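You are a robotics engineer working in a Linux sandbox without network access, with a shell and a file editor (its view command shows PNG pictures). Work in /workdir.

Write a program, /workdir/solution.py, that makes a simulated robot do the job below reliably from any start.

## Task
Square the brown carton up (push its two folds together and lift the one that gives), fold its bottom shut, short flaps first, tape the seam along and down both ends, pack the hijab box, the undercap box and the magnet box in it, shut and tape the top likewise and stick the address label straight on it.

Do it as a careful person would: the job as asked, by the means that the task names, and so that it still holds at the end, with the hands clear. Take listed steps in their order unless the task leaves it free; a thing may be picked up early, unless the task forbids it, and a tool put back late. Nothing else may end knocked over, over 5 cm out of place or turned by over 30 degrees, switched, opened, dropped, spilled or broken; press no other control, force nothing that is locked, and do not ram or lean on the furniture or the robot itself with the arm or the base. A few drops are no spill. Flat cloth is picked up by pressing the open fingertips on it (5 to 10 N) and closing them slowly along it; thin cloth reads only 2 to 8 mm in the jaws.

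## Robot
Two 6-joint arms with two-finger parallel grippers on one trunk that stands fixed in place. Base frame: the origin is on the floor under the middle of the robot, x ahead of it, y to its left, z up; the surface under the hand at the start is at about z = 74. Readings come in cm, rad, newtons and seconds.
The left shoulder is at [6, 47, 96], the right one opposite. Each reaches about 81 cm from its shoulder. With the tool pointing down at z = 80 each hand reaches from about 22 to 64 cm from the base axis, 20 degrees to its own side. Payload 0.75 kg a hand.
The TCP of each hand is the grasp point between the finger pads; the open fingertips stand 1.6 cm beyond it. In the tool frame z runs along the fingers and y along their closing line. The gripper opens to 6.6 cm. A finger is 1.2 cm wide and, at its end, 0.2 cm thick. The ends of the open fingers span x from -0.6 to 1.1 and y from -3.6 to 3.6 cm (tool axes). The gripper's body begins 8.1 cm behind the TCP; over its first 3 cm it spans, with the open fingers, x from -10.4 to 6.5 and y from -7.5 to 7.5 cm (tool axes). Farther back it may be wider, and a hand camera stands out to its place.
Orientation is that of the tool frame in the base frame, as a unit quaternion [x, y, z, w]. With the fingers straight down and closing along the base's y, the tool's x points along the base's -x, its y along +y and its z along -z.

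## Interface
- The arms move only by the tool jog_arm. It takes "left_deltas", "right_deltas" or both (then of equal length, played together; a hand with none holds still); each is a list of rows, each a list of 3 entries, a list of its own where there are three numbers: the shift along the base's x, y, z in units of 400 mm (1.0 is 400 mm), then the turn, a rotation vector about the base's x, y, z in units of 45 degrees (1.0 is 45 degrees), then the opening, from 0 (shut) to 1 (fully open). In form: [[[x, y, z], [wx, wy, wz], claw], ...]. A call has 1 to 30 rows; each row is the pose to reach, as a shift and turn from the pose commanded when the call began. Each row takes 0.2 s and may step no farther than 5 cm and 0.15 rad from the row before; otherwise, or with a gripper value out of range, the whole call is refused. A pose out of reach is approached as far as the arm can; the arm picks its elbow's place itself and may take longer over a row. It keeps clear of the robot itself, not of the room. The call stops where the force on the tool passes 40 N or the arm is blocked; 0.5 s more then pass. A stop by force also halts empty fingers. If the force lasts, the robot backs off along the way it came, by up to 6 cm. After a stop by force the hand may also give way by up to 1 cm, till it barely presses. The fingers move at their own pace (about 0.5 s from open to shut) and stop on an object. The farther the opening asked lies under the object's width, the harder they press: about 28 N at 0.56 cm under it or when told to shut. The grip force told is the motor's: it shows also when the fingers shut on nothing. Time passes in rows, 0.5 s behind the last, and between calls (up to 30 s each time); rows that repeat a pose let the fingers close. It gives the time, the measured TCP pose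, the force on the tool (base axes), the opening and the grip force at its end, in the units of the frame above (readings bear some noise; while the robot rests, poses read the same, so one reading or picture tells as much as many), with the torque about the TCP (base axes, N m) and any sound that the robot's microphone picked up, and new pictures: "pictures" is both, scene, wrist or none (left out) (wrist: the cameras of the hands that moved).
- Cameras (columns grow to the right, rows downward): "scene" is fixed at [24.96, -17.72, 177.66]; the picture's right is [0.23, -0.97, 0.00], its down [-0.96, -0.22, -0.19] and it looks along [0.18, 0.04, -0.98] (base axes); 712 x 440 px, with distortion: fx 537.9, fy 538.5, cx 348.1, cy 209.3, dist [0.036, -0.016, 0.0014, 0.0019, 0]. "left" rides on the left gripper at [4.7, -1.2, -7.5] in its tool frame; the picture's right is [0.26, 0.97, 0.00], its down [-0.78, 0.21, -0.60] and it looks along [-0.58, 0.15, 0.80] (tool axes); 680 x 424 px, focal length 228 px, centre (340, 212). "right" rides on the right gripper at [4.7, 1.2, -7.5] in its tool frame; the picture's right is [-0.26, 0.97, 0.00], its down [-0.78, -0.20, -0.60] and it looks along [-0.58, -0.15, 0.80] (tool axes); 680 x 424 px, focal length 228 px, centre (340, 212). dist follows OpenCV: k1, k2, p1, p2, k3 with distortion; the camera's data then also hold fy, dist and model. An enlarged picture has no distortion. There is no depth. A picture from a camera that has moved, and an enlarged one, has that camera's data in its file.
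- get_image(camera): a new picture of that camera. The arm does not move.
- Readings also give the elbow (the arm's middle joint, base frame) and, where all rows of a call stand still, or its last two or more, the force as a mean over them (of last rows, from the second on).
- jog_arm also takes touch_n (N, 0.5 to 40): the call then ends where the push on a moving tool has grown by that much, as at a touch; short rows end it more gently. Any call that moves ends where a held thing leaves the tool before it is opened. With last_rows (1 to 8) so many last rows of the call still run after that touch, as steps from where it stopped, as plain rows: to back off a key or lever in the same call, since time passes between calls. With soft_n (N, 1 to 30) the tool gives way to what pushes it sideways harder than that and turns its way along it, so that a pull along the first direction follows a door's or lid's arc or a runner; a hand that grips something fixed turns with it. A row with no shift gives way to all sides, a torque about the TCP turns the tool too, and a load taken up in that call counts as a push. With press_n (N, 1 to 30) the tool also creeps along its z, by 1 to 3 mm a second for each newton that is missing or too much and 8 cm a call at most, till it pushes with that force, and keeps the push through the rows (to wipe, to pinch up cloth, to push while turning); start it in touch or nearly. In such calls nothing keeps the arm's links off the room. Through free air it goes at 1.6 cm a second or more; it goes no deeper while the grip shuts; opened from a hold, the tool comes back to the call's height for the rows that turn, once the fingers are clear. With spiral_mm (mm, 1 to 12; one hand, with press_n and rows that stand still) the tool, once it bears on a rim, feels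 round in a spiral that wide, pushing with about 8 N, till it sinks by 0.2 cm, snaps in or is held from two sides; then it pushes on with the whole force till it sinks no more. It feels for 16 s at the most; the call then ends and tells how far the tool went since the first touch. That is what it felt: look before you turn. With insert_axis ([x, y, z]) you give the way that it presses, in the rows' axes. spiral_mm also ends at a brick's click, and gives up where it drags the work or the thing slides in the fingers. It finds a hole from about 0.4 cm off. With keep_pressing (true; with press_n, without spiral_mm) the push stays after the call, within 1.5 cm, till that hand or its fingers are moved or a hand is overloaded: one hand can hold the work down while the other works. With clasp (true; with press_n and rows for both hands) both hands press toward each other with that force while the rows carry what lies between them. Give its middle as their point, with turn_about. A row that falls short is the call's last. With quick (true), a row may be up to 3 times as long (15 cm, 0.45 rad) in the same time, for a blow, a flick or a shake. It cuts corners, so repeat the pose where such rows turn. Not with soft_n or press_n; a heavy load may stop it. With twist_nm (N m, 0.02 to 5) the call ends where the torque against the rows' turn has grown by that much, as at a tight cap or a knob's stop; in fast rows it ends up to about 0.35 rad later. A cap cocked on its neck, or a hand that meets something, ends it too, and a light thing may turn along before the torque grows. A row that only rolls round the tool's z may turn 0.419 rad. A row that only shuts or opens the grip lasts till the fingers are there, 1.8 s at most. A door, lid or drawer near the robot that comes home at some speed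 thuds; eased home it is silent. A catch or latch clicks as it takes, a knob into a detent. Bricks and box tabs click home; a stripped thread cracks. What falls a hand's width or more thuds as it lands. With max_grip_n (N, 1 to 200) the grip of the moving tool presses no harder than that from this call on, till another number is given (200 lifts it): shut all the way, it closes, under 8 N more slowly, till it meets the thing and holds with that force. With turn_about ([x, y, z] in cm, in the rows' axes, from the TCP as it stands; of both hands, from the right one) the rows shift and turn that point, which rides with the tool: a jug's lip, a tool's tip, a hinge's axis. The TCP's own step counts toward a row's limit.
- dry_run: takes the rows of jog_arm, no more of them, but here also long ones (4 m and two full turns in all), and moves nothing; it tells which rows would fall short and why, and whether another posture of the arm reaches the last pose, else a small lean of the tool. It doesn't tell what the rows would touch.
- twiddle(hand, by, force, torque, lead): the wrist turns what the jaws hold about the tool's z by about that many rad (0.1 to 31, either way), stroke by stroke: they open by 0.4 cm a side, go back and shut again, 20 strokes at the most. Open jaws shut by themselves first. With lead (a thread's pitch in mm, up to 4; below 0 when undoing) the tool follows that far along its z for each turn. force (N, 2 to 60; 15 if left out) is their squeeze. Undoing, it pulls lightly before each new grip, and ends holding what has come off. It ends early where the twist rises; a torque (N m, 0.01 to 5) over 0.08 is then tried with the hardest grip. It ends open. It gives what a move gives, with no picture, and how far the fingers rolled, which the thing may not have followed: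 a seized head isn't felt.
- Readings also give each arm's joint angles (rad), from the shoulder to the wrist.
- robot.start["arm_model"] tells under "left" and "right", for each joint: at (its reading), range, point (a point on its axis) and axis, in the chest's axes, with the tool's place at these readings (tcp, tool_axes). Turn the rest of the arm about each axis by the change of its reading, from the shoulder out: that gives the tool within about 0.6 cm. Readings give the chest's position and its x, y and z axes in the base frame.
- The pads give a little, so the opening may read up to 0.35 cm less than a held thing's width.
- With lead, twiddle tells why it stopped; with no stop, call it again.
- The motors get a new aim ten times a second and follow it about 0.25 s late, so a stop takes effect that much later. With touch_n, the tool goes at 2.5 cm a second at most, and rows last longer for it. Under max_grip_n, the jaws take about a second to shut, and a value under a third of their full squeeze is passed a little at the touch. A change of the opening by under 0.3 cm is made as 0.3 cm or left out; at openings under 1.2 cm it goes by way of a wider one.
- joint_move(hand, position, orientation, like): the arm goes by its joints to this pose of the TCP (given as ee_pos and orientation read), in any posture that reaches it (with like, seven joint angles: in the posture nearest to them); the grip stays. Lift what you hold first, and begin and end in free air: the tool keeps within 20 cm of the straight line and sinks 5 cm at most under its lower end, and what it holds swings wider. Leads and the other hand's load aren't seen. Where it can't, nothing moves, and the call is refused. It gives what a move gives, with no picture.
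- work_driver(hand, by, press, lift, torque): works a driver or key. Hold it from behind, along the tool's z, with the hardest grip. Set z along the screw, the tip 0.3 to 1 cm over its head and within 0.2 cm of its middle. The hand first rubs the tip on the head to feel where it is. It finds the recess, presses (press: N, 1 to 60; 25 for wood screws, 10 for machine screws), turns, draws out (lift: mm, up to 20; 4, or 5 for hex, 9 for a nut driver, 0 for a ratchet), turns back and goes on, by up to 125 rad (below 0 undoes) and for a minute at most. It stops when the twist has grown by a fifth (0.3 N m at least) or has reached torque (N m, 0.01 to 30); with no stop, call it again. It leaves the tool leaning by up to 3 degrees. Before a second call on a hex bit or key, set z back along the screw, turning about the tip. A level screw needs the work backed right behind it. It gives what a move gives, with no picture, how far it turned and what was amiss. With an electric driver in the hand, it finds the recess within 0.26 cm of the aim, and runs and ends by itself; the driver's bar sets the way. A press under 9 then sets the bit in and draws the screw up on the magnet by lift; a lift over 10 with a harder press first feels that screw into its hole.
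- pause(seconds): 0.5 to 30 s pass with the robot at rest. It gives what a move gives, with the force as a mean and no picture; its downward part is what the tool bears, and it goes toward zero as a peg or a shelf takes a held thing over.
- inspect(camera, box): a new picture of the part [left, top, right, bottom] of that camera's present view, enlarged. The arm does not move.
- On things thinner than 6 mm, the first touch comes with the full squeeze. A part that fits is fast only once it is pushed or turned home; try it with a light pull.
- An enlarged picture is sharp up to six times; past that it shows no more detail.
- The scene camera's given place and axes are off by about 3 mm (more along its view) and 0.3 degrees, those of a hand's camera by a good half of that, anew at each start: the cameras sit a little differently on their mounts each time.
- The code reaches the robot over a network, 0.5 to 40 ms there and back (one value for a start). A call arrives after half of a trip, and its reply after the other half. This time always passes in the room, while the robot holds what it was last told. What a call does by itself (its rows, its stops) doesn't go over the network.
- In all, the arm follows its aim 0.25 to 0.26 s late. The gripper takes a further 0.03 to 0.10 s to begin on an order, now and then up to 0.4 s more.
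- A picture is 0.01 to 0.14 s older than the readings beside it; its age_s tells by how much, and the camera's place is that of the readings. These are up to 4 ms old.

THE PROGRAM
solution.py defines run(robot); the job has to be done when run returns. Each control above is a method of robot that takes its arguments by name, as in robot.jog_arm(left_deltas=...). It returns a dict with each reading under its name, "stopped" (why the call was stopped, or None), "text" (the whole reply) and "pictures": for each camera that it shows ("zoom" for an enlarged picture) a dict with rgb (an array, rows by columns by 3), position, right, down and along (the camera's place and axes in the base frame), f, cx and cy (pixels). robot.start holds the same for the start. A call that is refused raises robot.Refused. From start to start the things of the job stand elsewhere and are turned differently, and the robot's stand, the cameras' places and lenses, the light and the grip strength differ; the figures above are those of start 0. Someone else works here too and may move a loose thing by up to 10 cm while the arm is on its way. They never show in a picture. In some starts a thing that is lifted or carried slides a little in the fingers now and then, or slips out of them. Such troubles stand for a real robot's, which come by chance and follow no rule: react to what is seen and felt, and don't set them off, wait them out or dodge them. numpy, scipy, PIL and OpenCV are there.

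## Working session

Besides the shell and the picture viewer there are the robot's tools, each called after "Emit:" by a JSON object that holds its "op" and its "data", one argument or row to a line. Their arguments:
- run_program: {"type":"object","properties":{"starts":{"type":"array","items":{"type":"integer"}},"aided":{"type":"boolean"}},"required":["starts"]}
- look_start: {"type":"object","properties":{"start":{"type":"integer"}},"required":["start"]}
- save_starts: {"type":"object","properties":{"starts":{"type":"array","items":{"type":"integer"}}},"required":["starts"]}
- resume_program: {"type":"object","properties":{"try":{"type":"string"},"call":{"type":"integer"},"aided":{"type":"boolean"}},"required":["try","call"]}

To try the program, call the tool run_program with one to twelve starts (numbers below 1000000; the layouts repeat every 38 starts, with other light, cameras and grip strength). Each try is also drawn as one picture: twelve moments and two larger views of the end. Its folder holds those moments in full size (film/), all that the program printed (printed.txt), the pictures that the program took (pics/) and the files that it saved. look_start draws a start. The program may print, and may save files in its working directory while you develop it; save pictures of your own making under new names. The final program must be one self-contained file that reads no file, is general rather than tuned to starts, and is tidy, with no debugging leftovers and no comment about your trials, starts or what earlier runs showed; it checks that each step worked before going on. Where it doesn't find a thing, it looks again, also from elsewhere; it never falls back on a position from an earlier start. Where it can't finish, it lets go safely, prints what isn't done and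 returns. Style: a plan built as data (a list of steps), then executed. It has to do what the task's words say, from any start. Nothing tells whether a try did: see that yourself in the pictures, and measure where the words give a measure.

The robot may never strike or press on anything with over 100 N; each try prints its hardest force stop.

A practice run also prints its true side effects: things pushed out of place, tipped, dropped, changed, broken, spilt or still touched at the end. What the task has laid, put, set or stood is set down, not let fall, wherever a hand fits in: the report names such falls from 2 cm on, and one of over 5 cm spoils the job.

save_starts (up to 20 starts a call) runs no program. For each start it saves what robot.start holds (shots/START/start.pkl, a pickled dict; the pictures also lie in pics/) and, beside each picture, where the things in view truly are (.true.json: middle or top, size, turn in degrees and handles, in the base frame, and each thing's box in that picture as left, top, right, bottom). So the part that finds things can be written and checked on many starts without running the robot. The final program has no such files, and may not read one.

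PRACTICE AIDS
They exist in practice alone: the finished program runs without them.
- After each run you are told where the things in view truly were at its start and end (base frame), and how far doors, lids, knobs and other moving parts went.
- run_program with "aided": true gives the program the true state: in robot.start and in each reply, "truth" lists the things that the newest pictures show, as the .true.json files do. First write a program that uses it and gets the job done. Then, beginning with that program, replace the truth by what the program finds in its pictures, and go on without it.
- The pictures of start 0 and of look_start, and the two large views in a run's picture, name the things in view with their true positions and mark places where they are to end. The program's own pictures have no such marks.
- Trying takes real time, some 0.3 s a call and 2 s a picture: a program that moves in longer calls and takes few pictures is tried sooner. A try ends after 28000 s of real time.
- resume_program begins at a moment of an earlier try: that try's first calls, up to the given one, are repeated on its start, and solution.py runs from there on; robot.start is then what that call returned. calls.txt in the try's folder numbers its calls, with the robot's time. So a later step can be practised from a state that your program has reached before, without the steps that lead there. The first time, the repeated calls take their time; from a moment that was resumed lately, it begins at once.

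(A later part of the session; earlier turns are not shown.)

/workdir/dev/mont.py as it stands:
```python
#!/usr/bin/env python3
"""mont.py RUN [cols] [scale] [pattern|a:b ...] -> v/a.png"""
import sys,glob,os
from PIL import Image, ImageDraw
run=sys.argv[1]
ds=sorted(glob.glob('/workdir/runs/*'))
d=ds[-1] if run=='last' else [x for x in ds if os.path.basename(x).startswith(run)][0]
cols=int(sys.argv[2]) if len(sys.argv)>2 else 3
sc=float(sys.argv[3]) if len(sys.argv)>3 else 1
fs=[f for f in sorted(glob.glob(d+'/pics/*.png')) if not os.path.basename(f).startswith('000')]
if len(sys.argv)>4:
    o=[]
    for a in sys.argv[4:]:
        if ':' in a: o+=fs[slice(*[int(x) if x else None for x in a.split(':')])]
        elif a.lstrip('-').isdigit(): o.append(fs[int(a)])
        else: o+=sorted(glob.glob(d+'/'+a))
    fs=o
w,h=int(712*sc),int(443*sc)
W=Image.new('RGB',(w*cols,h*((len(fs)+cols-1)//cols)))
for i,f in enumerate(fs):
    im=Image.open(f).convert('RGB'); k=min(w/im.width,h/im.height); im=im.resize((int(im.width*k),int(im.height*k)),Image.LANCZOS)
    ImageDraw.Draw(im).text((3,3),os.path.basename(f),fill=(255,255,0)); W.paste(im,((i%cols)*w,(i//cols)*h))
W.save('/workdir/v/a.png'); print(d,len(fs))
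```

Emit:
{"op": "run_program", "data": {
  "starts": [39,43,50,54,62,63,75,53,68,45],
  "aided": true
}}

```text
start 39: the program ran to its end; ended at 1294 s after 698 calls; force stops 0; side effects: none; picture: runs/188_start39/film.png
truly, at the start (base frame, cm): brown carton middle [47.6, -5.5, 74.2], turned -75.0 degrees; hijab box middle [52.5, 12.7, 75.9], turned -165.0 degrees; brown carton inside top [43.3, -6.7, 81.8], turned -75.0 degrees; undercap box middle [57.2, 25.8, 75.7], turned -105.0 degrees; magnet box middle [37.5, 27.2, 75.3], turned -15.0 degrees; address label middle [69.2, 20.1, 81.5], turned -93.0 degrees; brown carton left bottom flap middle [38.5, -4.3, 74.8], turned to 0.0 degrees (shut 90.0, open 0.0); brown carton front bottom flap middle [39.1, -7.8, 74.2], turned to 0.0 degrees (shut 90.0, open 0.0); brown carton back bottom flap middle [43.0, -22.3, 75.1], turned to 0.0 degrees (shut 90.0, open 0.0); brown carton left wall middle [46.7, -2.1, 74.8], turned to 2.0 degrees (shut 90.0, open 0.0); rung bracket middle [43.3, 40.5, 76.1], turned -90.0 degrees; rung bracket middle [37.5, 40.5, 76.1], turned -94.0 degrees; rung bracket middle [49.1, 40.5, 76.1], turned -86.0 degrees; brown carton back wall middle [51.6, -20.0, 75.1], turned to 178.0 degrees (shut 90.0, open 0.0); rung bracket middle [54.9, 40.5, 76.1], turned -94.0 degrees; rung middle [51.5, 45.7, 75.9], turned 0.0 degrees
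truly, at the end (base frame, cm): brown carton middle [42.7, -10.0, 79.2], turned -47.0 degrees; address label middle [39.7, -13.6, 84.5], turned -137.0 degrees; rung bracket middle [37.5, 40.5, 76.1], turned -94.0 degrees; brown carton back top flap middle [34.7, -18.4, 84.3], turned to 90.1 degrees (shut 90.0, open 0.0); brown carton right top flap middle [42.3, -21.0, 83.7], turned to 93.0 degrees (shut 90.0, open 0.0); rung bracket middle [43.3, 40.5, 76.1], turned -90.0 degrees; brown carton back wall middle [31.9, -21.0, 79.2], turned to 92.4 degrees (shut 90.0, open 0.0); brown carton right wall middle [45.0, -23.7, 79.2], turned to 87.6 degrees (shut 90.0, open 0.0); rung bracket middle [49.1, 40.5, 76.1], turned -86.0 degrees; brown carton front top flap middle [39.9, -12.6, 84.3], turned to 90.1 degrees (shut 90.0, open 0.0); rung middle [51.5, 45.7, 75.9], turned 0.0 degrees; red tape gun middle [54.1, -41.2, 76.9], turned -4.0 degrees; brown carton left top flap middle [32.4, -10.0, 83.8], turned to 91.7 degrees (shut 90.0, open 0.0); rung bracket middle [54.9, 40.5, 76.1], turned -94.0 degrees; rung middle [51.5, 50.5, 75.9], turned 0.0 degrees; rung rest middle [51.5, 50.5, 75.0], turned -90.0 degrees
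truly, parts that move: brown carton left bottom flap turns from 90 (shut) to 0 (open) degrees: 0 at the start, 0 to 150.1 on the way, 89.7 at the end; brown carton front bottom flap turns from 90 (shut) to 0 (open) degrees: 0 at the start, -1.4 to 90.4 on the way, 90 at the end; brown carton back bottom flap turns from 90 (shut) to 0 (open) degrees: 0 at the start, -1.5 to 90.4 on the way, 90 at the end; brown carton left wall turns from 90 (shut) to 0 (open) degrees: 2 at the start, 2 to 135 on the way, 87.6 at the end; brown carton back wall turns from 90 (shut) to 0 (open) degrees: 178 at the start, 45 to 178 on the way, 92.4 at the end; brown carton left top flap turns from 90 (shut) to 0 (open) degrees: 0 at the start, 0 to 152 on the way, 91.7 at the end; brown carton front top flap turns from 90 (shut) to 0 (open) degrees: 0 at the start, -73.2 to 90.4 on the way, 90.1 at the end; brown carton back top flap turns from 90 (shut) to 0 (open) degrees: 0 at the start, -72.8 to 90.4 on the way, 90.1 at the end
ALL DONE

start 43: the program ran to its end; ended at 1392 s after 746 calls; force stops 0; side effects: none; picture: runs/188_start43/film.png
truly, at the start (base frame, cm): hijab box middle [34.0, 11.6, 75.9], turned -94.0 degrees; brown carton inside top [51.8, -10.2, 81.8], turned -141.0 degrees; undercap box middle [34.0, 25.9, 75.7], turned -97.0 degrees; magnet box middle [54.8, 19.0, 75.3], turned 121.0 degrees; address label middle [66.2, 14.8, 81.5], turned -83.0 degrees; brown carton back bottom flap middle [37.4, -16.2, 75.1], turned to 0.0 degrees (shut 90.0, open 0.0); brown carton right bottom flap middle [35.0, -18.7, 74.4], turned to -0.0 degrees (shut 90.0, open 0.0); brown carton back wall middle [43.1, -23.1, 75.1], turned to 178.0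 degrees (shut 90.0, open 0.0); brown carton front bottom flap middle [49.0, -6.7, 74.2], turned to 0.0 degrees (shut 90.0, open 0.0); brown carton left bottom flap middle [52.0, -4.8, 74.8], turned to 0.0 degrees (shut 90.0, open 0.0); brown carton left wall middle [57.4, -11.4, 74.8], turned to 2.0 degrees (shut 90.0, open 0.0); brown carton back top flap middle [48.7, -30.0, 75.1], turned to 0.0 degrees (shut 90.0, open 0.0); brown carton front top flap middle [60.3, -20.5, 74.2], turned to 0.0 degrees (shut 90.0, open 0.0); brown carton left top flap middle [62.8, -18.0, 74.8], turned to 0.0 degrees (shut 90.0, open 0.0); rung bracket middle [37.5, 35.5, 76.1], turned -94.0 degrees; rung bracket middle [43.3, 35.5, 76.1], turned -90.0 degrees
truly, at the end (base frame, cm): brown carton middle [43.0, -10.0, 79.2], turned -48.0 degrees; address label middle [40.1, -13.7, 84.7], turned -139.0 degrees; rung bracket middle [37.5, 35.5, 76.1], turned -94.0 degrees; rung bracket middle [43.3, 35.5, 76.1], turned -90.0 degrees; rung bracket middle [49.1, 35.5, 76.1], turned -86.0 degrees; rung middle [51.5, 40.7, 75.9], turned 0.0 degrees; brown carton right top flap middle [42.3, -21.0, 83.9], turned to 90.4 degrees (shut 90.0, open 0.0); rung middle [51.5, 45.5, 75.9], turned 0.0 degrees; brown carton back top flap middle [34.8, -18.2, 84.4], turned to 88.0 degrees (shut 90.0, open 0.0); rung bracket middle [54.9, 35.5, 76.1], turned -94.0 degrees; rung rest middle [51.5, 45.5, 75.0], turned -90.0 degrees; brown carton back wall middle [32.0, -20.7, 79.2], turned to 92.4 degrees (shut 90.0, open 0.0); brown carton right wall middle [44.9, -23.7, 79.2], turned to 87.6 degrees (shut 90.0, open 0.0); rung middle [51.5, 50.3, 75.9], turned 0.0 degrees; red tape gun middle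 [58.6, -42.5, 76.9], turned 10.0 degrees; rung bracket middle [60.7, 35.5, 76.1], turned -90.0 degrees
truly, parts that move: brown carton back bottom flap turns from 90 (shut) to 0 (open) degrees: 0 at the start, -1.4 to 90.4 on the way, 90 at the end; brown carton right bottom flap turns from 90 (shut) to 0 (open) degrees: -0 at the start, -0 to 151.3 on the way, 89.6 at the end; brown carton back wall turns from 90 (shut) to 0 (open) degrees: 178 at the start, 45 to 178 on the way, 92.4 at the end; brown carton front bottom flap turns from 90 (shut) to 0 (open) degrees: 0 at the start, -2.5 to 90.5 on the way, 90 at the end; brown carton left bottom flap turns from 90 (shut) to 0 (open) degrees: 0 at the start, 0 to 158.2 on the way, 91.5 at the end; brown carton left wall turns from 90 (shut) to 0 (open) degrees: 2 at the start, 2 to 135 on the way, 87.6 at the end; brown carton back top flap turns from 90 (shut) to 0 (open) degrees: 0 at the start, -70.7 to 89.7 on the way, 88 at the end; brown carton front top flap turns from 90 (shut) to 0 (open) degrees: 0 at the start, -83.4 to 89.7 on the way, 88.2 at the end
Trying to pack the hijab box: the hijab box is no longer where it was.
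ALL DONE

start 50: the program ran to its end; ended at 1411 s after 734 calls; force stops 0; side effects: none; picture: runs/188_start50/film.png
truly, at the start (base frame, cm): brown carton middle [42.6, -14.0, 74.2], turned -113.0 degrees; hijab box middle [35.5, 9.5, 75.9], turned 24.0 degrees; brown carton inside top [38.6, -12.2, 81.8], turned -113.0 degrees; undercap box middle [36.9, 24.4, 75.7], turned -94.0 degrees; magnet box middle [55.3, 6.1, 75.3], turned -96.0 degrees; address label middle [50.7, 20.2, 81.5], turned -63.0 degrees; brown carton left wall middle [44.0, -10.8, 74.8], turned to 2.0 degrees (shut 90.0, open 0.0); brown carton left bottom flap middle [36.2, -7.4, 74.8], turned to 0.0 degrees (shut 90.0, open 0.0); brown carton front bottom flap middle [34.5, -10.5, 74.2], turned to 0.0 degrees (shut 90.0, open 0.0); brown carton left top flap middle [51.8, -14.1, 74.8], turned to 0.0 degrees (shut 90.0, open 0.0); brown carton back wall middle [36.7, -27.8, 75.1], turned to 178.0 degrees (shut 90.0, open 0.0); brown carton front top flap middle [50.8, -17.5, 74.2], turned to 0.0 degrees (shut 90.0, open 0.0); brown carton back bottom flap middle [28.6, -24.3, 75.1], turned to 0.0 degrees (shut 90.0, open 0.0); label feeder middle [53.0, 21.4, 77.7], turned -63.0 degrees; brown carton back top flap middle [44.9, -31.3, 75.1], turned to 0.0 degrees (shut 90.0, open 0.0); rung bracket middle [38.3, 35.5, 76.1], turned -90.0 degrees
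truly, at the end (base frame, cm): brown carton middle [42.4, -9.8, 79.2], turned -47.0 degrees; address label middle [39.0, -13.5, 84.5], turned -135.0 degrees; rung bracket middle [32.5, 35.5, 76.1], turned -94.0 degrees; rung bracket middle [38.3, 35.5, 76.1], turned -90.0 degrees; rung bracket middle [44.1, 35.5, 76.1], turned -86.0 degrees; red tape gun middle [45.0, -48.6, 76.9], turned 1.0 degrees; rung middle [46.5, 40.7, 75.9], turned 0.0 degrees; rung middle [46.5, 45.5, 75.9], turned 0.0 degrees; rung bracket middle [49.9, 35.5, 76.1], turned -94.0 degrees; rung rest middle [46.5, 45.5, 75.0], turned -90.0 degrees; rung middle [46.5, 50.3, 75.9], turned 0.0 degrees; brown carton right top flap middle [42.0, -20.8, 83.9], turned to 90.2 degrees (shut 90.0, open 0.0); brown carton back top flap middle [34.5, -18.2, 84.3], turned to 90.0 degrees (shut 90.0, open 0.0); brown carton back wall middle [31.7, -20.8, 79.2], turned to 92.5 degrees (shut 90.0, open 0.0); label feeder middle [53.0, 21.4, 77.7], turned -63.0 degrees; rung bracket middle [55.7, 35.5, 76.1], turned -90.0 degrees
truly, parts that move: brown carton left wall turns from 90 (shut) to 0 (open) degrees: 2 at the start, 2 to 135 on the way, 87.5 at the end; brown carton left bottom flap turns from 90 (shut) to 0 (open) degrees: 0 at the start, 0 to 155.4 on the way, 90.2 at the end; brown carton front bottom flap turns from 90 (shut) to 0 (open) degrees: 0 at the start, -1.5 to 90.4 on the way, 90 at the end; brown carton left top flap turns from 90 (shut) to 0 (open) degrees: 0 at the start, 0 to 152.3 on the way, 92 at the end; brown carton back wall turns from 90 (shut) to 0 (open) degrees: 178 at the start, 45 to 178 on the way, 92.5 at the end; brown carton front top flap turns from 90 (shut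) to 0 (open) degrees: 0 at the start, -73.7 to 90.3 on the way, 90.1 at the end; brown carton back bottom flap turns from 90 (shut) to 0 (open) degrees: 0 at the start, -1.5 to 90.4 on the way, 90 at the end; brown carton back top flap turns from 90 (shut) to 0 (open) degrees: 0 at the start, -70.4 to 90.4 on the way, 90 at the end
Trying to spread the long top flaps: the long flaps do not stay spread.
ALL DONE

start 54: the program ran to its end; ended at 1462 s after 793 calls; force stops 0; side effects: none; picture: runs/188_start54/film.png
truly, at the start (base frame, cm): brown carton middle [44.2, -25.1, 74.2], turned -90.0 degrees; hijab box middle [41.6, -7.5, 75.9], turned 8.0 degrees; brown carton inside top [39.7, -25.1, 81.8], turned -90.0 degrees; undercap box middle [36.0, 6.8, 75.7], turned -3.0 degrees; magnet box middle [42.9, 17.3, 75.3], turned 164.0 degrees; address label middle [56.0, 9.0, 81.5], turned -90.0 degrees; brown carton back wall middle [44.3, -40.1, 75.1], turned to 178.0 degrees (shut 90.0, open 0.0); brown carton back bottom flap middle [35.4, -40.1, 75.1], turned to 0.0 degrees (shut 90.0, open 0.0); brown carton back top flap middle [53.2, -40.0, 75.1], turned to 0.0 degrees (shut 90.0, open 0.0); brown carton front bottom flap middle [35.3, -25.1, 74.2], turned to 0.0 degrees (shut 90.0, open 0.0); brown carton left wall middle [44.2, -21.6, 74.8], turned to 2.0 degrees (shut 90.0, open 0.0); rung bracket middle [32.5, 25.5, 76.1], turned -94.0 degrees; rung bracket middle [38.3, 25.5, 76.1], turned -90.0 degrees; label feeder middle [58.6, 9.0, 77.7], turned -90.0 degrees; brown carton left bottom flap middle [35.7, -21.6, 74.8], turned to 0.0 degrees (shut 90.0, open 0.0); brown carton front top flap middle [53.1, -25.0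, 74.2], turned to 0.0 degrees (shut 90.0, open 0.0)
truly, at the end (base frame, cm): brown carton middle [42.4, -9.8, 79.2], turned -45.0 degrees; address label middle [39.0, -14.1, 84.5], turned -135.0 degrees; rung bracket middle [32.5, 25.5, 76.1], turned -94.0 degrees; rung bracket middle [38.3, 25.5, 76.1], turned -90.0 degrees; rung middle [46.5, 35.5, 75.9], turned 0.0 degrees; rung middle [46.5, 40.3, 75.9], turned 0.0 degrees; rung middle [46.5, 30.7, 75.9], turned 0.0 degrees; rung bracket middle [44.1, 25.5, 76.1], turned -86.0 degrees; rung rest middle [46.5, 35.5, 75.0], turned -90.0 degrees; red tape gun middle [47.8, -61.8, 76.9], turned 11.0 degrees; rung bracket middle [49.9, 25.5, 76.1], turned -94.0 degrees; brown carton right top flap middle [42.2, -20.8, 83.9], turned to 89.8 degrees (shut 90.0, open 0.0); brown carton back top flap middle [34.6, -18.3, 84.3], turned to 90.0 degrees (shut 90.0, open 0.0); brown carton back wall middle [31.9, -21.0, 79.2], turned to 92.4 degrees (shut 90.0, open 0.0); brown carton right wall middle [45.0, -23.4, 79.2], turned to 87.6 degrees (shut 90.0, open 0.0); rung bracket middle [55.7, 25.5, 76.1], turned -90.0 degrees
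truly, parts that move: brown carton back wall turns from 90 (shut) to 0 (open) degrees: 178 at the start, 45 to 178 on the way, 92.4 at the end; brown carton back bottom flap turns from 90 (shut) to 0 (open) degrees: 0 at the start, -1.5 to 90.4 on the way, 90 at the end; brown carton back top flap turns from 90 (shut) to 0 (open) degrees: 0 at the start, -75.5 to 90.3 on the way, 90 at the end; brown carton front bottom flap turns from 90 (shut) to 0 (open) degrees: 0 at the start, -1.5 to 90.4 on the way, 90 at the end; brown carton left wall turns from 90 (shut) to 0 (open) degrees: 2 at the start, 2 to 135 on the way, 87.6 at the end; brown carton left bottom flap turns from 90 (shut) to 0 (open) degrees: 0 at the start, 0 to 155.2 on the way, 89.7 at the end; brown carton front top flap turns from 90 (shut) to 0 (open) degrees: 0 at the start, -74 to 90.3 on the way, 90.1 at the end; brown carton left top flap turns from 90 (shut) to 0 (open) degrees: 0 at the start, 0 to 154.5 on the way, 92.3 at the end
Trying to move the boxes out of the way: the magnet box is no longer where it was.
Trying to fold the long bottom flaps: the long flaps do not fold down.
ALL DONE

start 62: the program ran to its end; ended at 890 s after 454 calls; force stops 0; side effects: none; picture: runs/188_start62/film.png
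truly, at the start (base frame, cm): brown carton middle [50.6, -21.2, 74.2], turned -86.0 degrees; hijab box middle [47.0, -1.5, 75.9], turned -10.0 degrees; brown carton inside top [46.2, -21.5, 81.8], turned -86.0 degrees; undercap box middle [32.8, -1.4, 75.7], turned 8.0 degrees; magnet box middle [33.7, 8.2, 75.3], turned -114.0 degrees; address label middle [53.6, 11.0, 81.5], turned -67.0 degrees; rung bracket middle [32.5, 25.5, 76.1], turned -94.0 degrees; rung bracket middle [38.3, 25.5, 76.1], turned -90.0 degrees; brown carton back bottom flap middle [42.8, -36.8, 75.1], turned to 0.0 degrees (shut 90.0, open 0.0); rung bracket middle [44.1, 25.5, 76.1], turned -86.0 degrees; brown carton front bottom flap middle [41.7, -21.8, 74.2], turned to 0.0 degrees (shut 90.0, open 0.0); brown carton back wall middle [51.7, -36.1, 75.1], turned to 178.0 degrees (shut 90.0, open 0.0); label feeder middle [56.0, 12.0, 77.7], turned -67.0 degrees; brown carton left bottom flap middle [41.9, -18.3, 74.8], turned to 0.0 degrees (shut 90.0, open 0.0); brown carton left wall middle [50.3, -17.7, 74.8], turned to 2.0 degrees (shut 90.0, open 0.0); rung bracket middle [49.9, 25.5, 76.1], turned -94.0 degrees
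truly, at the end (base frame, cm): brown carton middle [31.5, -20.5, 86.6], turned -48.0 degrees; hijab box middle [40.3, 16.1, 75.9], turned -60.0 degrees; brown carton inside top [37.2, -15.3, 91.1], turned -48.0 degrees; undercap box middle [29.7, 18.1, 75.7], turned -88.0 degrees; magnet box middle [46.0, 18.5, 75.3], turned 137.0 degrees; address label middle [53.6, 11.0, 81.5], turned -67.0 degrees; rung bracket middle [32.5, 25.5, 76.1], turned -94.0 degrees; rung bracket middle [38.3, 25.5, 76.1], turned -90.0 degrees; red tape gun middle [48.3, -56.4, 76.9], turned 22.0 degrees; brown carton front bottom flap middle [33.8, -18.4, 94.0], turned to 53.2 degrees (shut 90.0, open 0.0); rung middle [46.5, 35.5, 75.9], turned 0.0 degrees; rung middle [46.5, 40.3, 75.9], turned 0.0 degrees; rung middle [46.5, 30.7, 75.9], turned 0.0 degrees; rung bracket middle [44.1, 25.5, 76.1], turned -86.0 degrees; brown carton right bottom flap middle [42.5, -21.0, 91.1], turned to 93.3 degrees (shut 90.0, open 0.0); brown carton right wall middle [44.9, -23.9, 86.6], turned to 87.4 degrees (shut 90.0, open 0.0)
truly, parts that move: brown carton back bottom flap turns from 90 (shut) to 0 (open) degrees: 0 at the start, -1.5 to 90.4 on the way, 53 at the end; brown carton front bottom flap turns from 90 (shut) to 0 (open) degrees: 0 at the start, -1.5 to 90.5 on the way, 53.2 at the end; brown carton back wall turns from 90 (shut) to 0 (open) degrees: 178 at the start, 45 to 178 on the way, 92.6 at the end; brown carton left bottom flap turns from 90 (shut) to 0 (open) degrees: 0 at the start, 0 to 154.8 on the way, 93.4 at the end; brown carton left wall turns from 90 (shut) to 0 (open) degrees: 2 at the start, 2 to 135 on the way, 87.4 at the end; brown carton left top flap turns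 from 90 (shut) to 0 (open) degrees: 0 at the start, 0 to 0 on the way, -0 at the end; brown carton front top flap turns from 90 (shut) to 0 (open) degrees: 0 at the start, -0.8 to 2.7 on the way, 0.1 at the end; brown carton back top flap turns from 90 (shut) to 0 (open) degrees: 0 at the start, -1 to 3.8 on the way, 1.2 at the end
Trying to tape the bottom: the tape gun does not come up.
Trying to tape the bottom: the tape gun does not come up.
Trying to tape the bottom: the tape gun does not come up.
Trying to tape the bottom: the tape gun does not come up.
UNDONE tape the bottom

start 63: the program ran to its end; ended at 1314 s after 693 calls; force stops 0; side effects: none; picture: runs/188_start63/film.png
truly, at the start (base frame, cm): brown carton middle [34.1, -23.6, 74.2], turned -82.0 degrees; hijab box middle [48.7, 1.9, 75.9], turned -79.0 degrees; brown carton inside top [29.7, -24.3, 81.8], turned -82.0 degrees; undercap box middle [35.6, 2.7, 75.7], turned 0.0 degrees; magnet box middle [33.9, -6.0, 75.3], turned 8.0 degrees; address label middle [58.3, 12.4, 81.5], turned -89.0 degrees; brown carton back top flap middle [45.0, -37.2, 75.1], turned to 0.0 degrees (shut 90.0, open 0.0); brown carton back wall middle [36.3, -38.5, 75.1], turned to 178.0 degrees (shut 90.0, open 0.0); brown carton back bottom flap middle [27.5, -39.7, 75.1], turned to 0.0 degrees (shut 90.0, open 0.0); red tape gun middle [53.1, -57.2, 76.9], turned 7.0 degrees; rung bracket middle [32.5, 25.5, 76.1], turned -94.0 degrees; brown carton front top flap middle [42.9, -22.4, 74.2], turned to 0.0 degrees (shut 90.0, open 0.0); rung bracket middle [38.3, 25.5, 76.1], turned -90.0 degrees; rung bracket middle [44.1, 25.5, 76.1], turned -86.0 degrees; brown carton left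 top flap middle [42.1, -19.0, 74.8], turned to 0.0 degrees (shut 90.0, open 0.0); brown carton left wall middle [33.7, -20.2, 74.8], turned to 2.0 degrees (shut 90.0, open 0.0)
truly, at the end (base frame, cm): brown carton middle [42.2, -10.3, 79.2], turned -47.0 degrees; address label middle [39.2, -13.8, 84.5], turned -135.0 degrees; rung bracket middle [32.5, 25.5, 76.1], turned -94.0 degrees; rung bracket middle [38.3, 25.5, 76.1], turned -90.0 degrees; rung middle [46.5, 35.5, 75.9], turned 0.0 degrees; rung middle [46.5, 40.3, 75.9], turned 0.0 degrees; rung middle [46.5, 30.7, 75.9], turned 0.0 degrees; rung bracket middle [44.1, 25.5, 76.1], turned -86.0 degrees; rung rest middle [46.5, 35.5, 75.0], turned -90.0 degrees; rung bracket middle [49.9, 25.5, 76.1], turned -94.0 degrees; red tape gun middle [54.3, -57.2, 76.9], turned 7.0 degrees; rung bracket middle [55.7, 25.5, 76.1], turned -90.0 degrees
truly, parts that move: brown carton back top flap turns from 90 (shut) to 0 (open) degrees: 0 at the start, -75.3 to 90.4 on the way, 90 at the end; brown carton back wall turns from 90 (shut) to 0 (open) degrees: 178 at the start, 45 to 178 on the way, 92.4 at the end; brown carton back bottom flap turns from 90 (shut) to 0 (open) degrees: 0 at the start, -1.5 to 90.4 on the way, 90 at the end; brown carton front top flap turns from 90 (shut) to 0 (open) degrees: 0 at the start, -72.6 to 90.4 on the way, 90.1 at the end; brown carton left top flap turns from 90 (shut) to 0 (open) degrees: 0 at the start, 0 to 152.5 on the way, 92.2 at the end; brown carton left wall turns from 90 (shut) to 0 (open) degrees: 2 at the start, 2 to 135 on the way, 87.5 at the end; brown carton left bottom flap turns from 90 (shut) to 0 (open) degrees: 0 at the start, 0 to 153.7 on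 the way, 89.7 at the end; brown carton front bottom flap turns from 90 (shut) to 0 (open) degrees: 0 at the start, -1.5 to 90.4 on the way, 90 at the end
ALL DONE

start 75: the program ran to its end; ended at 1000 s after 530 calls; force stops 4, the hardest at 50 N; side effects: none; picture: runs/188_start75/film.png
truly, at the start (base frame, cm): hijab box middle [40.3, -1.4, 75.9], turned 91.0 degrees; brown carton inside top [39.2, -29.0, 81.8], turned -102.0 degrees; undercap box middle [32.6, 12.5, 75.7], turned -27.0 degrees; magnet box middle [52.2, 20.3, 75.3], turned -4.0 degrees; address label middle [54.3, 2.0, 81.5], turned -71.0 degrees; rack frame middle [45.5, 62.0, 75.5], turned -90.0 degrees; brown carton left bottom flap middle [36.0, -24.7, 74.8], turned to 0.0 degrees (shut 90.0, open 0.0); brown carton front bottom flap middle [34.9, -28.1, 74.2], turned to 0.0 degrees (shut 90.0, open 0.0); brown carton left wall middle [44.3, -26.5, 74.8], turned to 2.0 degrees (shut 90.0, open 0.0); brown carton back bottom flap middle [31.7, -42.8, 75.1], turned to 0.0 degrees (shut 90.0, open 0.0); brown carton left top flap middle [52.6, -28.3, 74.8], turned to 0.0 degrees (shut 90.0, open 0.0); brown carton back wall middle [40.4, -44.6, 75.1], turned to 178.0 degrees (shut 90.0, open 0.0); brown carton front top flap middle [52.2, -31.8, 74.2], turned to 0.0 degrees (shut 90.0, open 0.0); rung middle [46.5, 40.3, 75.9], turned 0.0 degrees; brown carton back top flap middle [49.1, -46.5, 75.1], turned to 0.0 degrees (shut 90.0, open 0.0); rung middle [46.5, 35.5, 75.9], turned 0.0 degrees
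truly, at the end (base frame, cm): brown carton middle [40.9, 0.6, 79.2], turned -47.0 degrees; hijab box middle [35.2, -4.6, 76.3], turned 43.0 degrees; brown carton inside top [35.4, -4.7, 74.8], turned -47.0 degrees; undercap box middle [50.2, 36.6, 78.2], turned -90.0 degrees; magnet box middle [47.1, 15.1, 75.3], turned 104.0 degrees; address label middle [54.4, 2.0, 81.5], turned -71.0 degrees; rung bracket middle [32.5, 25.5, 76.1], turned -94.0 degrees; rung bracket middle [38.3, 25.5, 76.1], turned -90.0 degrees; rung middle [46.7, 35.6, 75.9], turned 0.0 degrees; rung middle [46.8, 40.3, 75.9], turned 0.0 degrees; rung middle [46.6, 30.7, 75.9], turned 0.0 degrees; rung bracket middle [44.1, 25.5, 76.1], turned -86.0 degrees; rung rest middle [46.6, 35.5, 75.0], turned -90.0 degrees; brown carton left top flap middle [27.9, 3.1, 87.7], turned to 0.9 degrees (shut 90.0, open 0.0); rung bracket middle [49.9, 25.5, 76.1], turned -94.0 degrees; red tape gun middle [53.5, -60.5, 76.9], turned 10.0 degrees
truly, parts that move: brown carton left bottom flap turns from 90 (shut) to 0 (open) degrees: 0 at the start, 0 to 152.3 on the way, 89.9 at the end; brown carton front bottom flap turns from 90 (shut) to 0 (open) degrees: 0 at the start, -1.5 to 90.4 on the way, 90.2 at the end; brown carton left wall turns from 90 (shut) to 0 (open) degrees: 2 at the start, 2 to 135 on the way, 87.5 at the end; brown carton back bottom flap turns from 90 (shut) to 0 (open) degrees: 0 at the start, -1.4 to 90.3 on the way, 90 at the end; brown carton left top flap turns from 90 (shut) to 0 (open) degrees: 0 at the start, 0 to 4 on the way, 0.9 at the end; brown carton back wall turns from 90 (shut) to 0 (open) degrees: 178 at the start, 45 to 178 on the way, 92.5 at the end; brown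 carton front top flap turns from 90 (shut) to 0 (open) degrees: 0 at the start, -72.4 to 1.8 on the way, -40.2 at the end; brown carton back top flap turns from 90 (shut) to 0 (open) degrees: 0 at the start, -71.3 to 7 on the way, -40.7 at the end
Trying to pack the undercap box: the arm stopped (stopped in row 1 (left hand): the force on the tool passed its limit at 50 N (the readings are from after the stop); the commanded pose is now the measured one).
Trying to pack the undercap box: the arm stopped (stopped in row 1 (left hand): the force on the tool passed its limit at 45 N (the readings are from after the stop); the commanded pose is now the measured one).
Trying to pack the undercap box: the arm stopped (stopped in row 1 (left hand): the force on the tool passed its limit at 40 N (the readings are from after the stop); the commanded pose is now the measured one).
Trying to pack the undercap box: the arm stopped (stopped in row 1 (left hand): the force on the tool passed its limit at 47 N (the readings are from after the stop); the commanded pose is now the measured one).
UNDONE pack the undercap box

start 53: the program ran to its end; ended at 184 s after 147 calls; force stops 0; side effects: none; picture: runs/188_start53/film.png
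truly, at the start (base frame, cm): hijab box middle [44.4, 4.9, 75.9], turned 1.0 degrees; brown carton inside top [44.5, -10.5, 81.8], turned -90.0 degrees; undercap box middle [62.8, 6.3, 75.7], turned 146.0 degrees; magnet box middle [48.5, 26.1, 75.3], turned -59.0 degrees; address label middle [61.0, 19.0, 81.5], turned -90.0 degrees; brown carton front bottom flap middle [40.1, -10.5, 74.2], turned to 0.0 degrees (shut 90.0, open 0.0); brown carton left bottom flap middle [40.5, -7.0, 74.8], turned to 0.0 degrees (shut 90.0, open 0.0); brown carton back bottom flap middle [40.1, -25.5, 75.1], turned to 0.0 degrees (shut 90.0, open 0.0); brown carton left wall middle [49.0, -7.0, 74.8], turned to 2.0 degrees (shut 90.0, open 0.0); brown carton back wall middle [49.0, -25.5, 75.1], turned to 178.0 degrees (shut 90.0, open 0.0); brown carton left top flap middle [57.5, -7.0, 74.8], turned to 0.0 degrees (shut 90.0, open 0.0); brown carton front top flap middle [57.9, -10.5, 74.2], turned to 0.0 degrees (shut 90.0, open 0.0); rack frame middle [50.5, 72.0, 75.5], turned -90.0 degrees; brown carton back top flap middle [57.9, -25.5, 75.1], turned to 0.0 degrees (shut 90.0, open 0.0); rung middle [51.5, 50.3, 75.9], turned 0.0 degrees; rung middle [51.5, 45.5, 75.9], turned 0.0 degrees
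truly, at the end (base frame, cm): hijab box middle [44.4, 4.9, 75.9], turned 1.0 degrees; brown carton inside top [44.5, -10.5, 81.8], turned -90.0 degrees; undercap box middle [62.8, 6.3, 75.7], turned 146.0 degrees; magnet box middle [48.5, 26.1, 75.3], turned -59.0 degrees; address label middle [61.0, 19.0, 81.5], turned -90.0 degrees; rung bracket middle [37.5, 35.5, 76.1], turned -94.0 degrees; rung bracket middle [43.3, 35.5, 76.1], turned -90.0 degrees; rung bracket middle [49.1, 35.5, 76.1], turned -86.0 degrees; brown carton back bottom flap middle [40.1, -25.5, 75.1], turned to 0.0 degrees (shut 90.0, open 0.0); rung middle [51.5, 40.7, 75.9], turned 0.0 degrees; rung middle [51.5, 45.5, 75.9], turned 0.0 degrees; rung bracket middle [54.9, 35.5, 76.1], turned -94.0 degrees; rung rest middle [51.5, 45.5, 75.0], turned -90.0 degrees; rung middle [51.5, 50.3, 75.9], turned 0.0 degrees; brown carton front bottom flap middle [40.1, -10.5, 74.2], turned to 0.0 degrees (shut 90.0, open 0.0); brown carton left bottom flap middle [40.5, -7.0, 74.8], turned to 0.0 degrees (shut 90.0, open 0.0)
truly, parts that move: brown carton front bottom flap turns from 90 (shut) to 0 (open) degrees: 0 at the start, 0 to 0 on the way, 0 at the end; brown carton left bottom flap turns from 90 (shut) to 0 (open) degrees: 0 at the start, 0 to 0 on the way, 0 at the end; brown carton back bottom flap turns from 90 (shut) to 0 (open) degrees: 0 at the start, 0 to 0 on the way, 0 at the end; brown carton left wall turns from 90 (shut) to 0 (open) degrees: 2 at the start, 2 to 2 on the way, 2 at the end; brown carton back wall turns from 90 (shut) to 0 (open) degrees: 178 at the start, 178 to 178 on the way, 178 at the end; brown carton left top flap turns from 90 (shut) to 0 (open) degrees: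 0 at the start, 0 to 0 on the way, 0 at the end; brown carton front top flap turns from 90 (shut) to 0 (open) degrees: 0 at the start, 0 to 0 on the way, 0 at the end; brown carton back top flap turns from 90 (shut) to 0 (open) degrees: 0 at the start, 0 to 0 on the way, 0 at the end
Trying to find the things: the scene camera does not show the right fingertips.
Trying to find the things: the scene camera does not show the right fingertips.
UNDONE find the things

start 68: the program ran to its end; ended at 1442 s after 748 calls; force stops 0; side effects: none; picture: runs/188_start68/film.png
truly, at the start (base frame, cm): brown carton middle [40.5, -9.5, 74.2], turned -80.0 degrees; hijab box middle [42.9, 10.7, 75.9], turned -144.0 degrees; brown carton inside top [36.1, -10.3, 81.8], turned -80.0 degrees; undercap box middle [31.0, 24.4, 75.7], turned -91.0 degrees; magnet box middle [46.9, 27.0, 75.3], turned 4.0 degrees; address label middle [63.4, 16.5, 81.5], turned -124.0 degrees; brown carton left bottom flap middle [31.6, -7.6, 74.8], turned to 0.0 degrees (shut 90.0, open 0.0); brown carton front bottom flap middle [31.8, -11.1, 74.2], turned to 0.0 degrees (shut 90.0, open 0.0); brown carton left wall middle [39.9, -6.1, 74.8], turned to 2.0 degrees (shut 90.0, open 0.0); brown carton left top flap middle [48.3, -4.6, 74.8], turned to 0.0 degrees (shut 90.0, open 0.0); brown carton back bottom flap middle [34.4, -25.9, 75.1], turned to 0.0 degrees (shut 90.0, open 0.0); brown carton front top flap middle [49.3, -8.0, 74.2], turned to 0.0 degrees (shut 90.0, open 0.0); brown carton back wall middle [43.2, -24.3, 75.1], turned to 178.0 degrees (shut 90.0, open 0.0); brown carton back top flap middle [51.9, -22.7, 75.1], turned to 0.0 degrees (shut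 90.0, open 0.0); rung bracket middle [32.5, 35.5, 76.1], turned -94.0 degrees; rung bracket middle [38.3, 35.5, 76.1], turned -90.0 degrees
truly, at the end (base frame, cm): brown carton middle [42.4, -10.3, 79.2], turned -46.0 degrees; address label middle [39.6, -14.4, 84.5], turned -137.0 degrees; brown carton back top flap middle [34.5, -18.7, 84.3], turned to 90.0 degrees (shut 90.0, open 0.0); brown carton back wall middle [31.7, -21.4, 79.2], turned to 92.4 degrees (shut 90.0, open 0.0); brown carton left top flap middle [32.0, -10.4, 83.7], turned to 93.4 degrees (shut 90.0, open 0.0); rung bracket middle [32.5, 35.5, 76.1], turned -94.0 degrees; rung bracket middle [38.3, 35.5, 76.1], turned -90.0 degrees; brown carton right top flap middle [42.0, -21.3, 83.8], turned to 91.3 degrees (shut 90.0, open 0.0); brown carton front top flap middle [39.6, -12.9, 84.3], turned to 90.1 degrees (shut 90.0, open 0.0); brown carton left wall middle [29.3, -7.8, 79.2], turned to 87.6 degrees (shut 90.0, open 0.0); rung bracket middle [44.1, 35.5, 76.1], turned -86.0 degrees; rung middle [46.5, 40.7, 75.9], turned 0.0 degrees; rung middle [46.5, 45.5, 75.9], turned 0.0 degrees; brown carton right wall middle [44.8, -23.9, 79.2], turned to 87.6 degrees (shut 90.0, open 0.0); rung bracket middle [49.9, 35.5, 76.1], turned -94.0 degrees; rung rest middle [46.5, 45.5, 75.0], turned -90.0 degrees
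truly, parts that move: brown carton left bottom flap turns from 90 (shut) to 0 (open) degrees: 0 at the start, 0 to 156.7 on the way, 91 at the end; brown carton front bottom flap turns from 90 (shut) to 0 (open) degrees: 0 at the start, 0 to 90.5 on the way, 90 at the end; brown carton left wall turns from 90 (shut) to 0 (open) degrees: 2 at the start, 2 to 135 on the way, 87.6 at the end; brown carton left top flap turns from 90 (shut) to 0 (open) degrees: 0 at the start, 0 to 154.5 on the way, 93.4 at the end; brown carton back bottom flap turns from 90 (shut) to 0 (open) degrees: 0 at the start, 0 to 90.4 on the way, 90 at the end; brown carton front top flap turns from 90 (shut) to 0 (open) degrees: 0 at the start, -77.4 to 90.4 on the way, 90.1 at the end; brown carton back wall turns from 90 (shut) to 0 (open) degrees: 178 at the start, 45 to 178 on the way, 92.4 at the end; brown carton back top flap turns from 90 (shut) to 0 (open) degrees: 0 at the start, -69.4 to 90.4 on the way, 90 at the end
ALL DONE

start 45: the program ran to its end; ended at 1364 s after 722 calls; force stops 1, the hardest at 43 N; side effects: none; picture: runs/188_start45/film.png
truly, at the start (base frame, cm): brown carton middle [36.4, -12.8, 74.2], turned -75.0 degrees; hijab box middle [46.8, 6.5, 75.9], turned 2.0 degrees; brown carton inside top [32.1, -13.9, 81.8], turned -75.0 degrees; undercap box middle [31.0, 15.2, 75.7], turned -136.0 degrees; magnet box middle [43.4, 21.4, 75.3], turned -15.0 degrees; address label middle [58.8, 20.6, 81.5], turned -55.0 degrees; brown carton left wall middle [35.5, -9.4, 74.8], turned to 2.0 degrees (shut 90.0, open 0.0); brown carton back wall middle [40.2, -27.3, 75.1], turned to 178.0 degrees (shut 90.0, open 0.0); brown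 carton front top flap middle [45.0, -10.6, 74.2], turned to 0.0 degrees (shut 90.0, open 0.0); brown carton left top flap middle [43.7, -7.3, 74.8], turned to 0.0 degrees (shut 90.0, open 0.0); brown carton front bottom flap middle [27.8, -15.0, 74.2], turned to 0.0 degrees (shut 90.0, open 0.0); brown carton left bottom flap middle [27.3, -11.5, 74.8], turned to 0.0 degrees (shut 90.0, open 0.0); brown carton back top flap middle [48.8, -25.1, 75.1], turned to 0.0 degrees (shut 90.0, open 0.0); brown carton back bottom flap middle [31.6, -29.5, 75.1], turned to 0.0 degrees (shut 90.0, open 0.0); rung bracket middle [32.5, 35.5, 76.1], turned -94.0 degrees; rung bracket middle [38.3, 35.5, 76.1], turned -90.0 degrees
truly, at the end (base frame, cm): brown carton middle [42.5, -10.1, 79.2], turned -47.0 degrees; address label middle [38.8, -13.8, 84.5], turned -136.0 degrees; rung bracket middle [32.5, 35.5, 76.1], turned -94.0 degrees; rung bracket middle [38.3, 35.5, 76.1], turned -90.0 degrees; rung bracket middle [44.1, 35.5, 76.1], turned -86.0 degrees; rung middle [46.5, 40.7, 75.9], turned 0.0 degrees; rung middle [46.5, 45.5, 75.9], turned 0.0 degrees; rung bracket middle [49.9, 35.5, 76.1], turned -94.0 degrees; rung rest middle [46.5, 45.5, 75.0], turned -90.0 degrees; red tape gun middle [51.4, -49.7, 76.9], turned 9.0 degrees; rung middle [46.5, 50.3, 75.9], turned 0.0 degrees; brown carton right top flap middle [42.0, -21.1, 83.8], turned to 91.9 degrees (shut 90.0, open 0.0); brown carton back top flap middle [34.5, -18.5, 84.3], turned to 90.1 degrees (shut 90.0, open 0.0); rung bracket middle [55.7, 35.5, 76.1], turned -90.0 degrees; brown carton back wall middle [31.7, -21.1, 79.2], turned to 92.4 degrees (shut 90.0, open 0.0); brown carton right wall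 middle [44.8, -23.7, 79.2], turned to 87.6 degrees (shut 90.0, open 0.0)
truly, parts that move: brown carton left wall turns from 90 (shut) to 0 (open) degrees: 2 at the start, 2 to 135 on the way, 87.6 at the end; brown carton back wall turns from 90 (shut) to 0 (open) degrees: 178 at the start, 45 to 178 on the way, 92.4 at the end; brown carton front top flap turns from 90 (shut) to 0 (open) degrees: 0 at the start, -81.5 to 90.3 on the way, 90.1 at the end; brown carton left top flap turns from 90 (shut) to 0 (open) degrees: 0 at the start, 0 to 153.8 on the way, 89.8 at the end; brown carton front bottom flap turns from 90 (shut) to 0 (open) degrees: 0 at the start, -1.5 to 90.5 on the way, 90 at the end; brown carton left bottom flap turns from 90 (shut) to 0 (open) degrees: 0 at the start, 0 to 156.4 on the way, 90.7 at the end; brown carton back top flap turns from 90 (shut) to 0 (open) degrees: 0 at the start, -70.4 to 90.4 on the way, 90.1 at the end; brown carton back bottom flap turns from 90 (shut) to 0 (open) degrees: 0 at the start, -1.4 to 90.5 on the way, 90 at the end
Trying to spread the long top flaps: the arm stopped (stopped in row 3 (left hand): the force on the tool passed its limit at 43 N (the readings are from after the stop); the commanded pose is now the measured one).
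ALL DONE
```

```bash
cd /workdir; ./lg 188_start62 200 | sed -n '/>> 6/,$p' | head -30; echo; ./lg 188_start75 200 | sed -n '/>> 11/,$p' | head -40; echo; ./lg 188_start53 200 | head -30; ls runs/188_start53/pics | wc -l
```

```text
>> 6 tape the bottom call 280 t=550
   stand ([37.7 -5.2 -54.7] (50 90 54 90 0)) TRUE [37.8 -5.5 -54] {fbf: 53 rbf: 93 rw: 90} (86.6 90)
   confirm [0.1 0.2 0] 0 0.62 0.63
   squeeze 5 missing -0.4 F [1.4 -4 -0.6] [3.4 -4.4 -1.1] lag [-0.1 0.2] give 0.06 0.43
   stand ([37.2 -15.1 -48] (50 90 54 90 0)) TRUE [37.1 -15.4 -48] {fbf: 53 rbf: 93 rw: 87 bbf: 53} (86.6 90)
XX call 331 Trouble(the tape gun does not come up) take_gun:2053 < tape_seam:2324
   stand ([37.1 -15 -48.1] (50 85 54 6 0)) TRUE [37.1 -15.4 -48] {fbf: 53 rbf: 93 rw: 87 bbf: 53} (86.6 90)
XX call 371 Trouble(the tape gun does not come up) take_gun:2053 < tape_seam:2324
   stand ([37.1 -15 -48.1] (50 90 54 85 0)) TRUE [37.1 -15.4 -48] {fbf: 53 rbf: 93 rw: 87 bbf: 53} (86.6 90)
XX call 411 Trouble(the tape gun does not come up) take_gun:2053 < tape_seam:2324
   stand ([37.1 -15 -47.9] (50 90 54 90 0)) TRUE [37.1 -15.4 -48] {fbf: 53 rbf: 93 rw: 87 bbf: 53} (86.6 90)
XX call 451 Trouble(the tape gun does not come up) take_gun:2053 < tape_seam:2324
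END [tape the bottom] 890.2

>> 11 pack the hijab box call 436 t=843
   stand ([36.2 -4.8 -46.3] (-42 0 -36 0 0)) TRUE [35.6 -4.7 -46] {btf: -41 bw: 92 ltf: 1} (79.2 90)
   look_closely hijab box [57.1 17.1 -29.8] exp [57.4 17.1 -30.3] TRUE ([56.7 17.2 75.9] 150 0)
   confirm [0.2 -0.2 0] 2 0.32 0.32
   hold_now hijab box [0.3 0 -0.1] -1.4 0.57
   packed [-0.4 -0.2 0] -1
>> 12 pack the undercap box call 460 t=890
   stand ([36.2 -4.7 -46.3] (-42 0 -36 0 0)) TRUE [35.4 -4.5 -47] {btf: -41 bw: 92} (79.2 90)
   look_closely undercap box [51 37.5 91.6] exp [51.6 37.1 90.3] TRUE ([50.3 36.6 78.1] -90 0)
   !! call 470 stopped in row 1 (left hand): the force on the tool passed its limit at 50 N 
XX call 470 Trouble(the arm stopped (stopped in row 1 (left hand): the force on the tool passed its limit at 50 N)) move:436 < settle:454 < take_box:2593 < pack:2753
   stand ([36.1 -4.7 -46] (-42 0 -36 0 0)) TRUE [35.4 -4.5 -47] {btf: -41 bw: 92} (79.2 90)
   look_closely undercap box [50.9 37.5 90] exp [51.6 37.1 89.3] TRUE ([50.3 36.6 78.1] -90 0)
   !! call 485 stopped in row 1 (left hand): the force on the tool passed its limit at 45 N 
XX call 485 Trouble(the arm stopped (stopped in row 1 (left hand): the force on the tool passed its limit at 45 N)) move:436 < settle:454 < take_box:2593 < pack:2753
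   stand ([36.2 -4.7 -46] (-42 0 -36 0 0)) TRUE [35.4 -4.5 -47] {btf: -41 bw: 92} (79.2 90)
   look_closely undercap box [50.9 37.5 90.1] exp [51.5 37 88.8] TRUE ([50.3 36.6 78.1] -91 0)
   !! call 500 stopped in row 1 (left hand): F40 
XX call 500 Trouble(the arm stopped (stopped in row 1 (left hand): F40)) move:436 < settle:454 < take_box:2593 < pack:2753
   stand ([36.3 -4.7 -46.2] (-42 0 -36 0 0)) TRUE [35.4 -4.5 -47] {btf: -41 bw: 92} (79.2 90)
   look_closely undercap box None exp [51.5 37.2 90.3] TRUE ([50.2 36.7 78.1] -90 0)
   look_closely undercap box [50.8 37.6 91.3] exp [51.5 37.2 90.3] TRUE ([50.2 36.6 78.1] -90 0)
   !! call 523 stopped in row 1 (left hand): the force on the tool passed its limit at 47 N 
XX call 523 Trouble(the arm stopped (stopped in row 1 (left hand): the force on the tool passed its limit at 47 N)) move:436 < settle:454 < take_box:2593 < pack:2753
END [pack the undercap box] 1000.4

/workdir/runs/188_start53
>> 0 find the things call 0 t=0
XX call 75 Trouble(the scene camera does not show the right fingertips) calibrate:1272 < survey:1350
XX call 144 Trouble(the scene camera does not show the right fingertips) calibrate:1272 < survey:1350
END [find the things] 183.8
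82
```

```bash
cd /workdir; ls runs/188_start53/pics | grep png | tr '\n' ' '; python dev/mont.py 188_start53 6 0.33 $(ls runs/188_start53/pics | grep png | sed -n '4,27p' | sed 's/^/pics\//')
```

```text
000_left.png 000_right.png 000_scene.png 007_scene.png 013_zoom.png 019_zoom.png 026_zoom.png 033_zoom.png 040_zoom.png 043_zoom.png 049_zoom.png 053_zoom.png 056_zoom.png 064_zoom.png 068_zoom.png 071_zoom.png 074_zoom.png 078_zoom.png 081_zoom.png 084_zoom.png 088_zoom.png 091_zoom.png 099_scene.png 105_zoom.png 111_zoom.png 114_zoom.png 118_zoom.png 121_zoom.png 124_zoom.png 128_zoom.png 131_zoom.png 134_zoom.png 141_zoom.png 144_zoom.png 148_zoom.png 151_zoom.png 154_zoom.png 157_zoom.png 163_zoom.png 166_zoom.png 170_zoom.png /workdir/runs/188_start53 24
```

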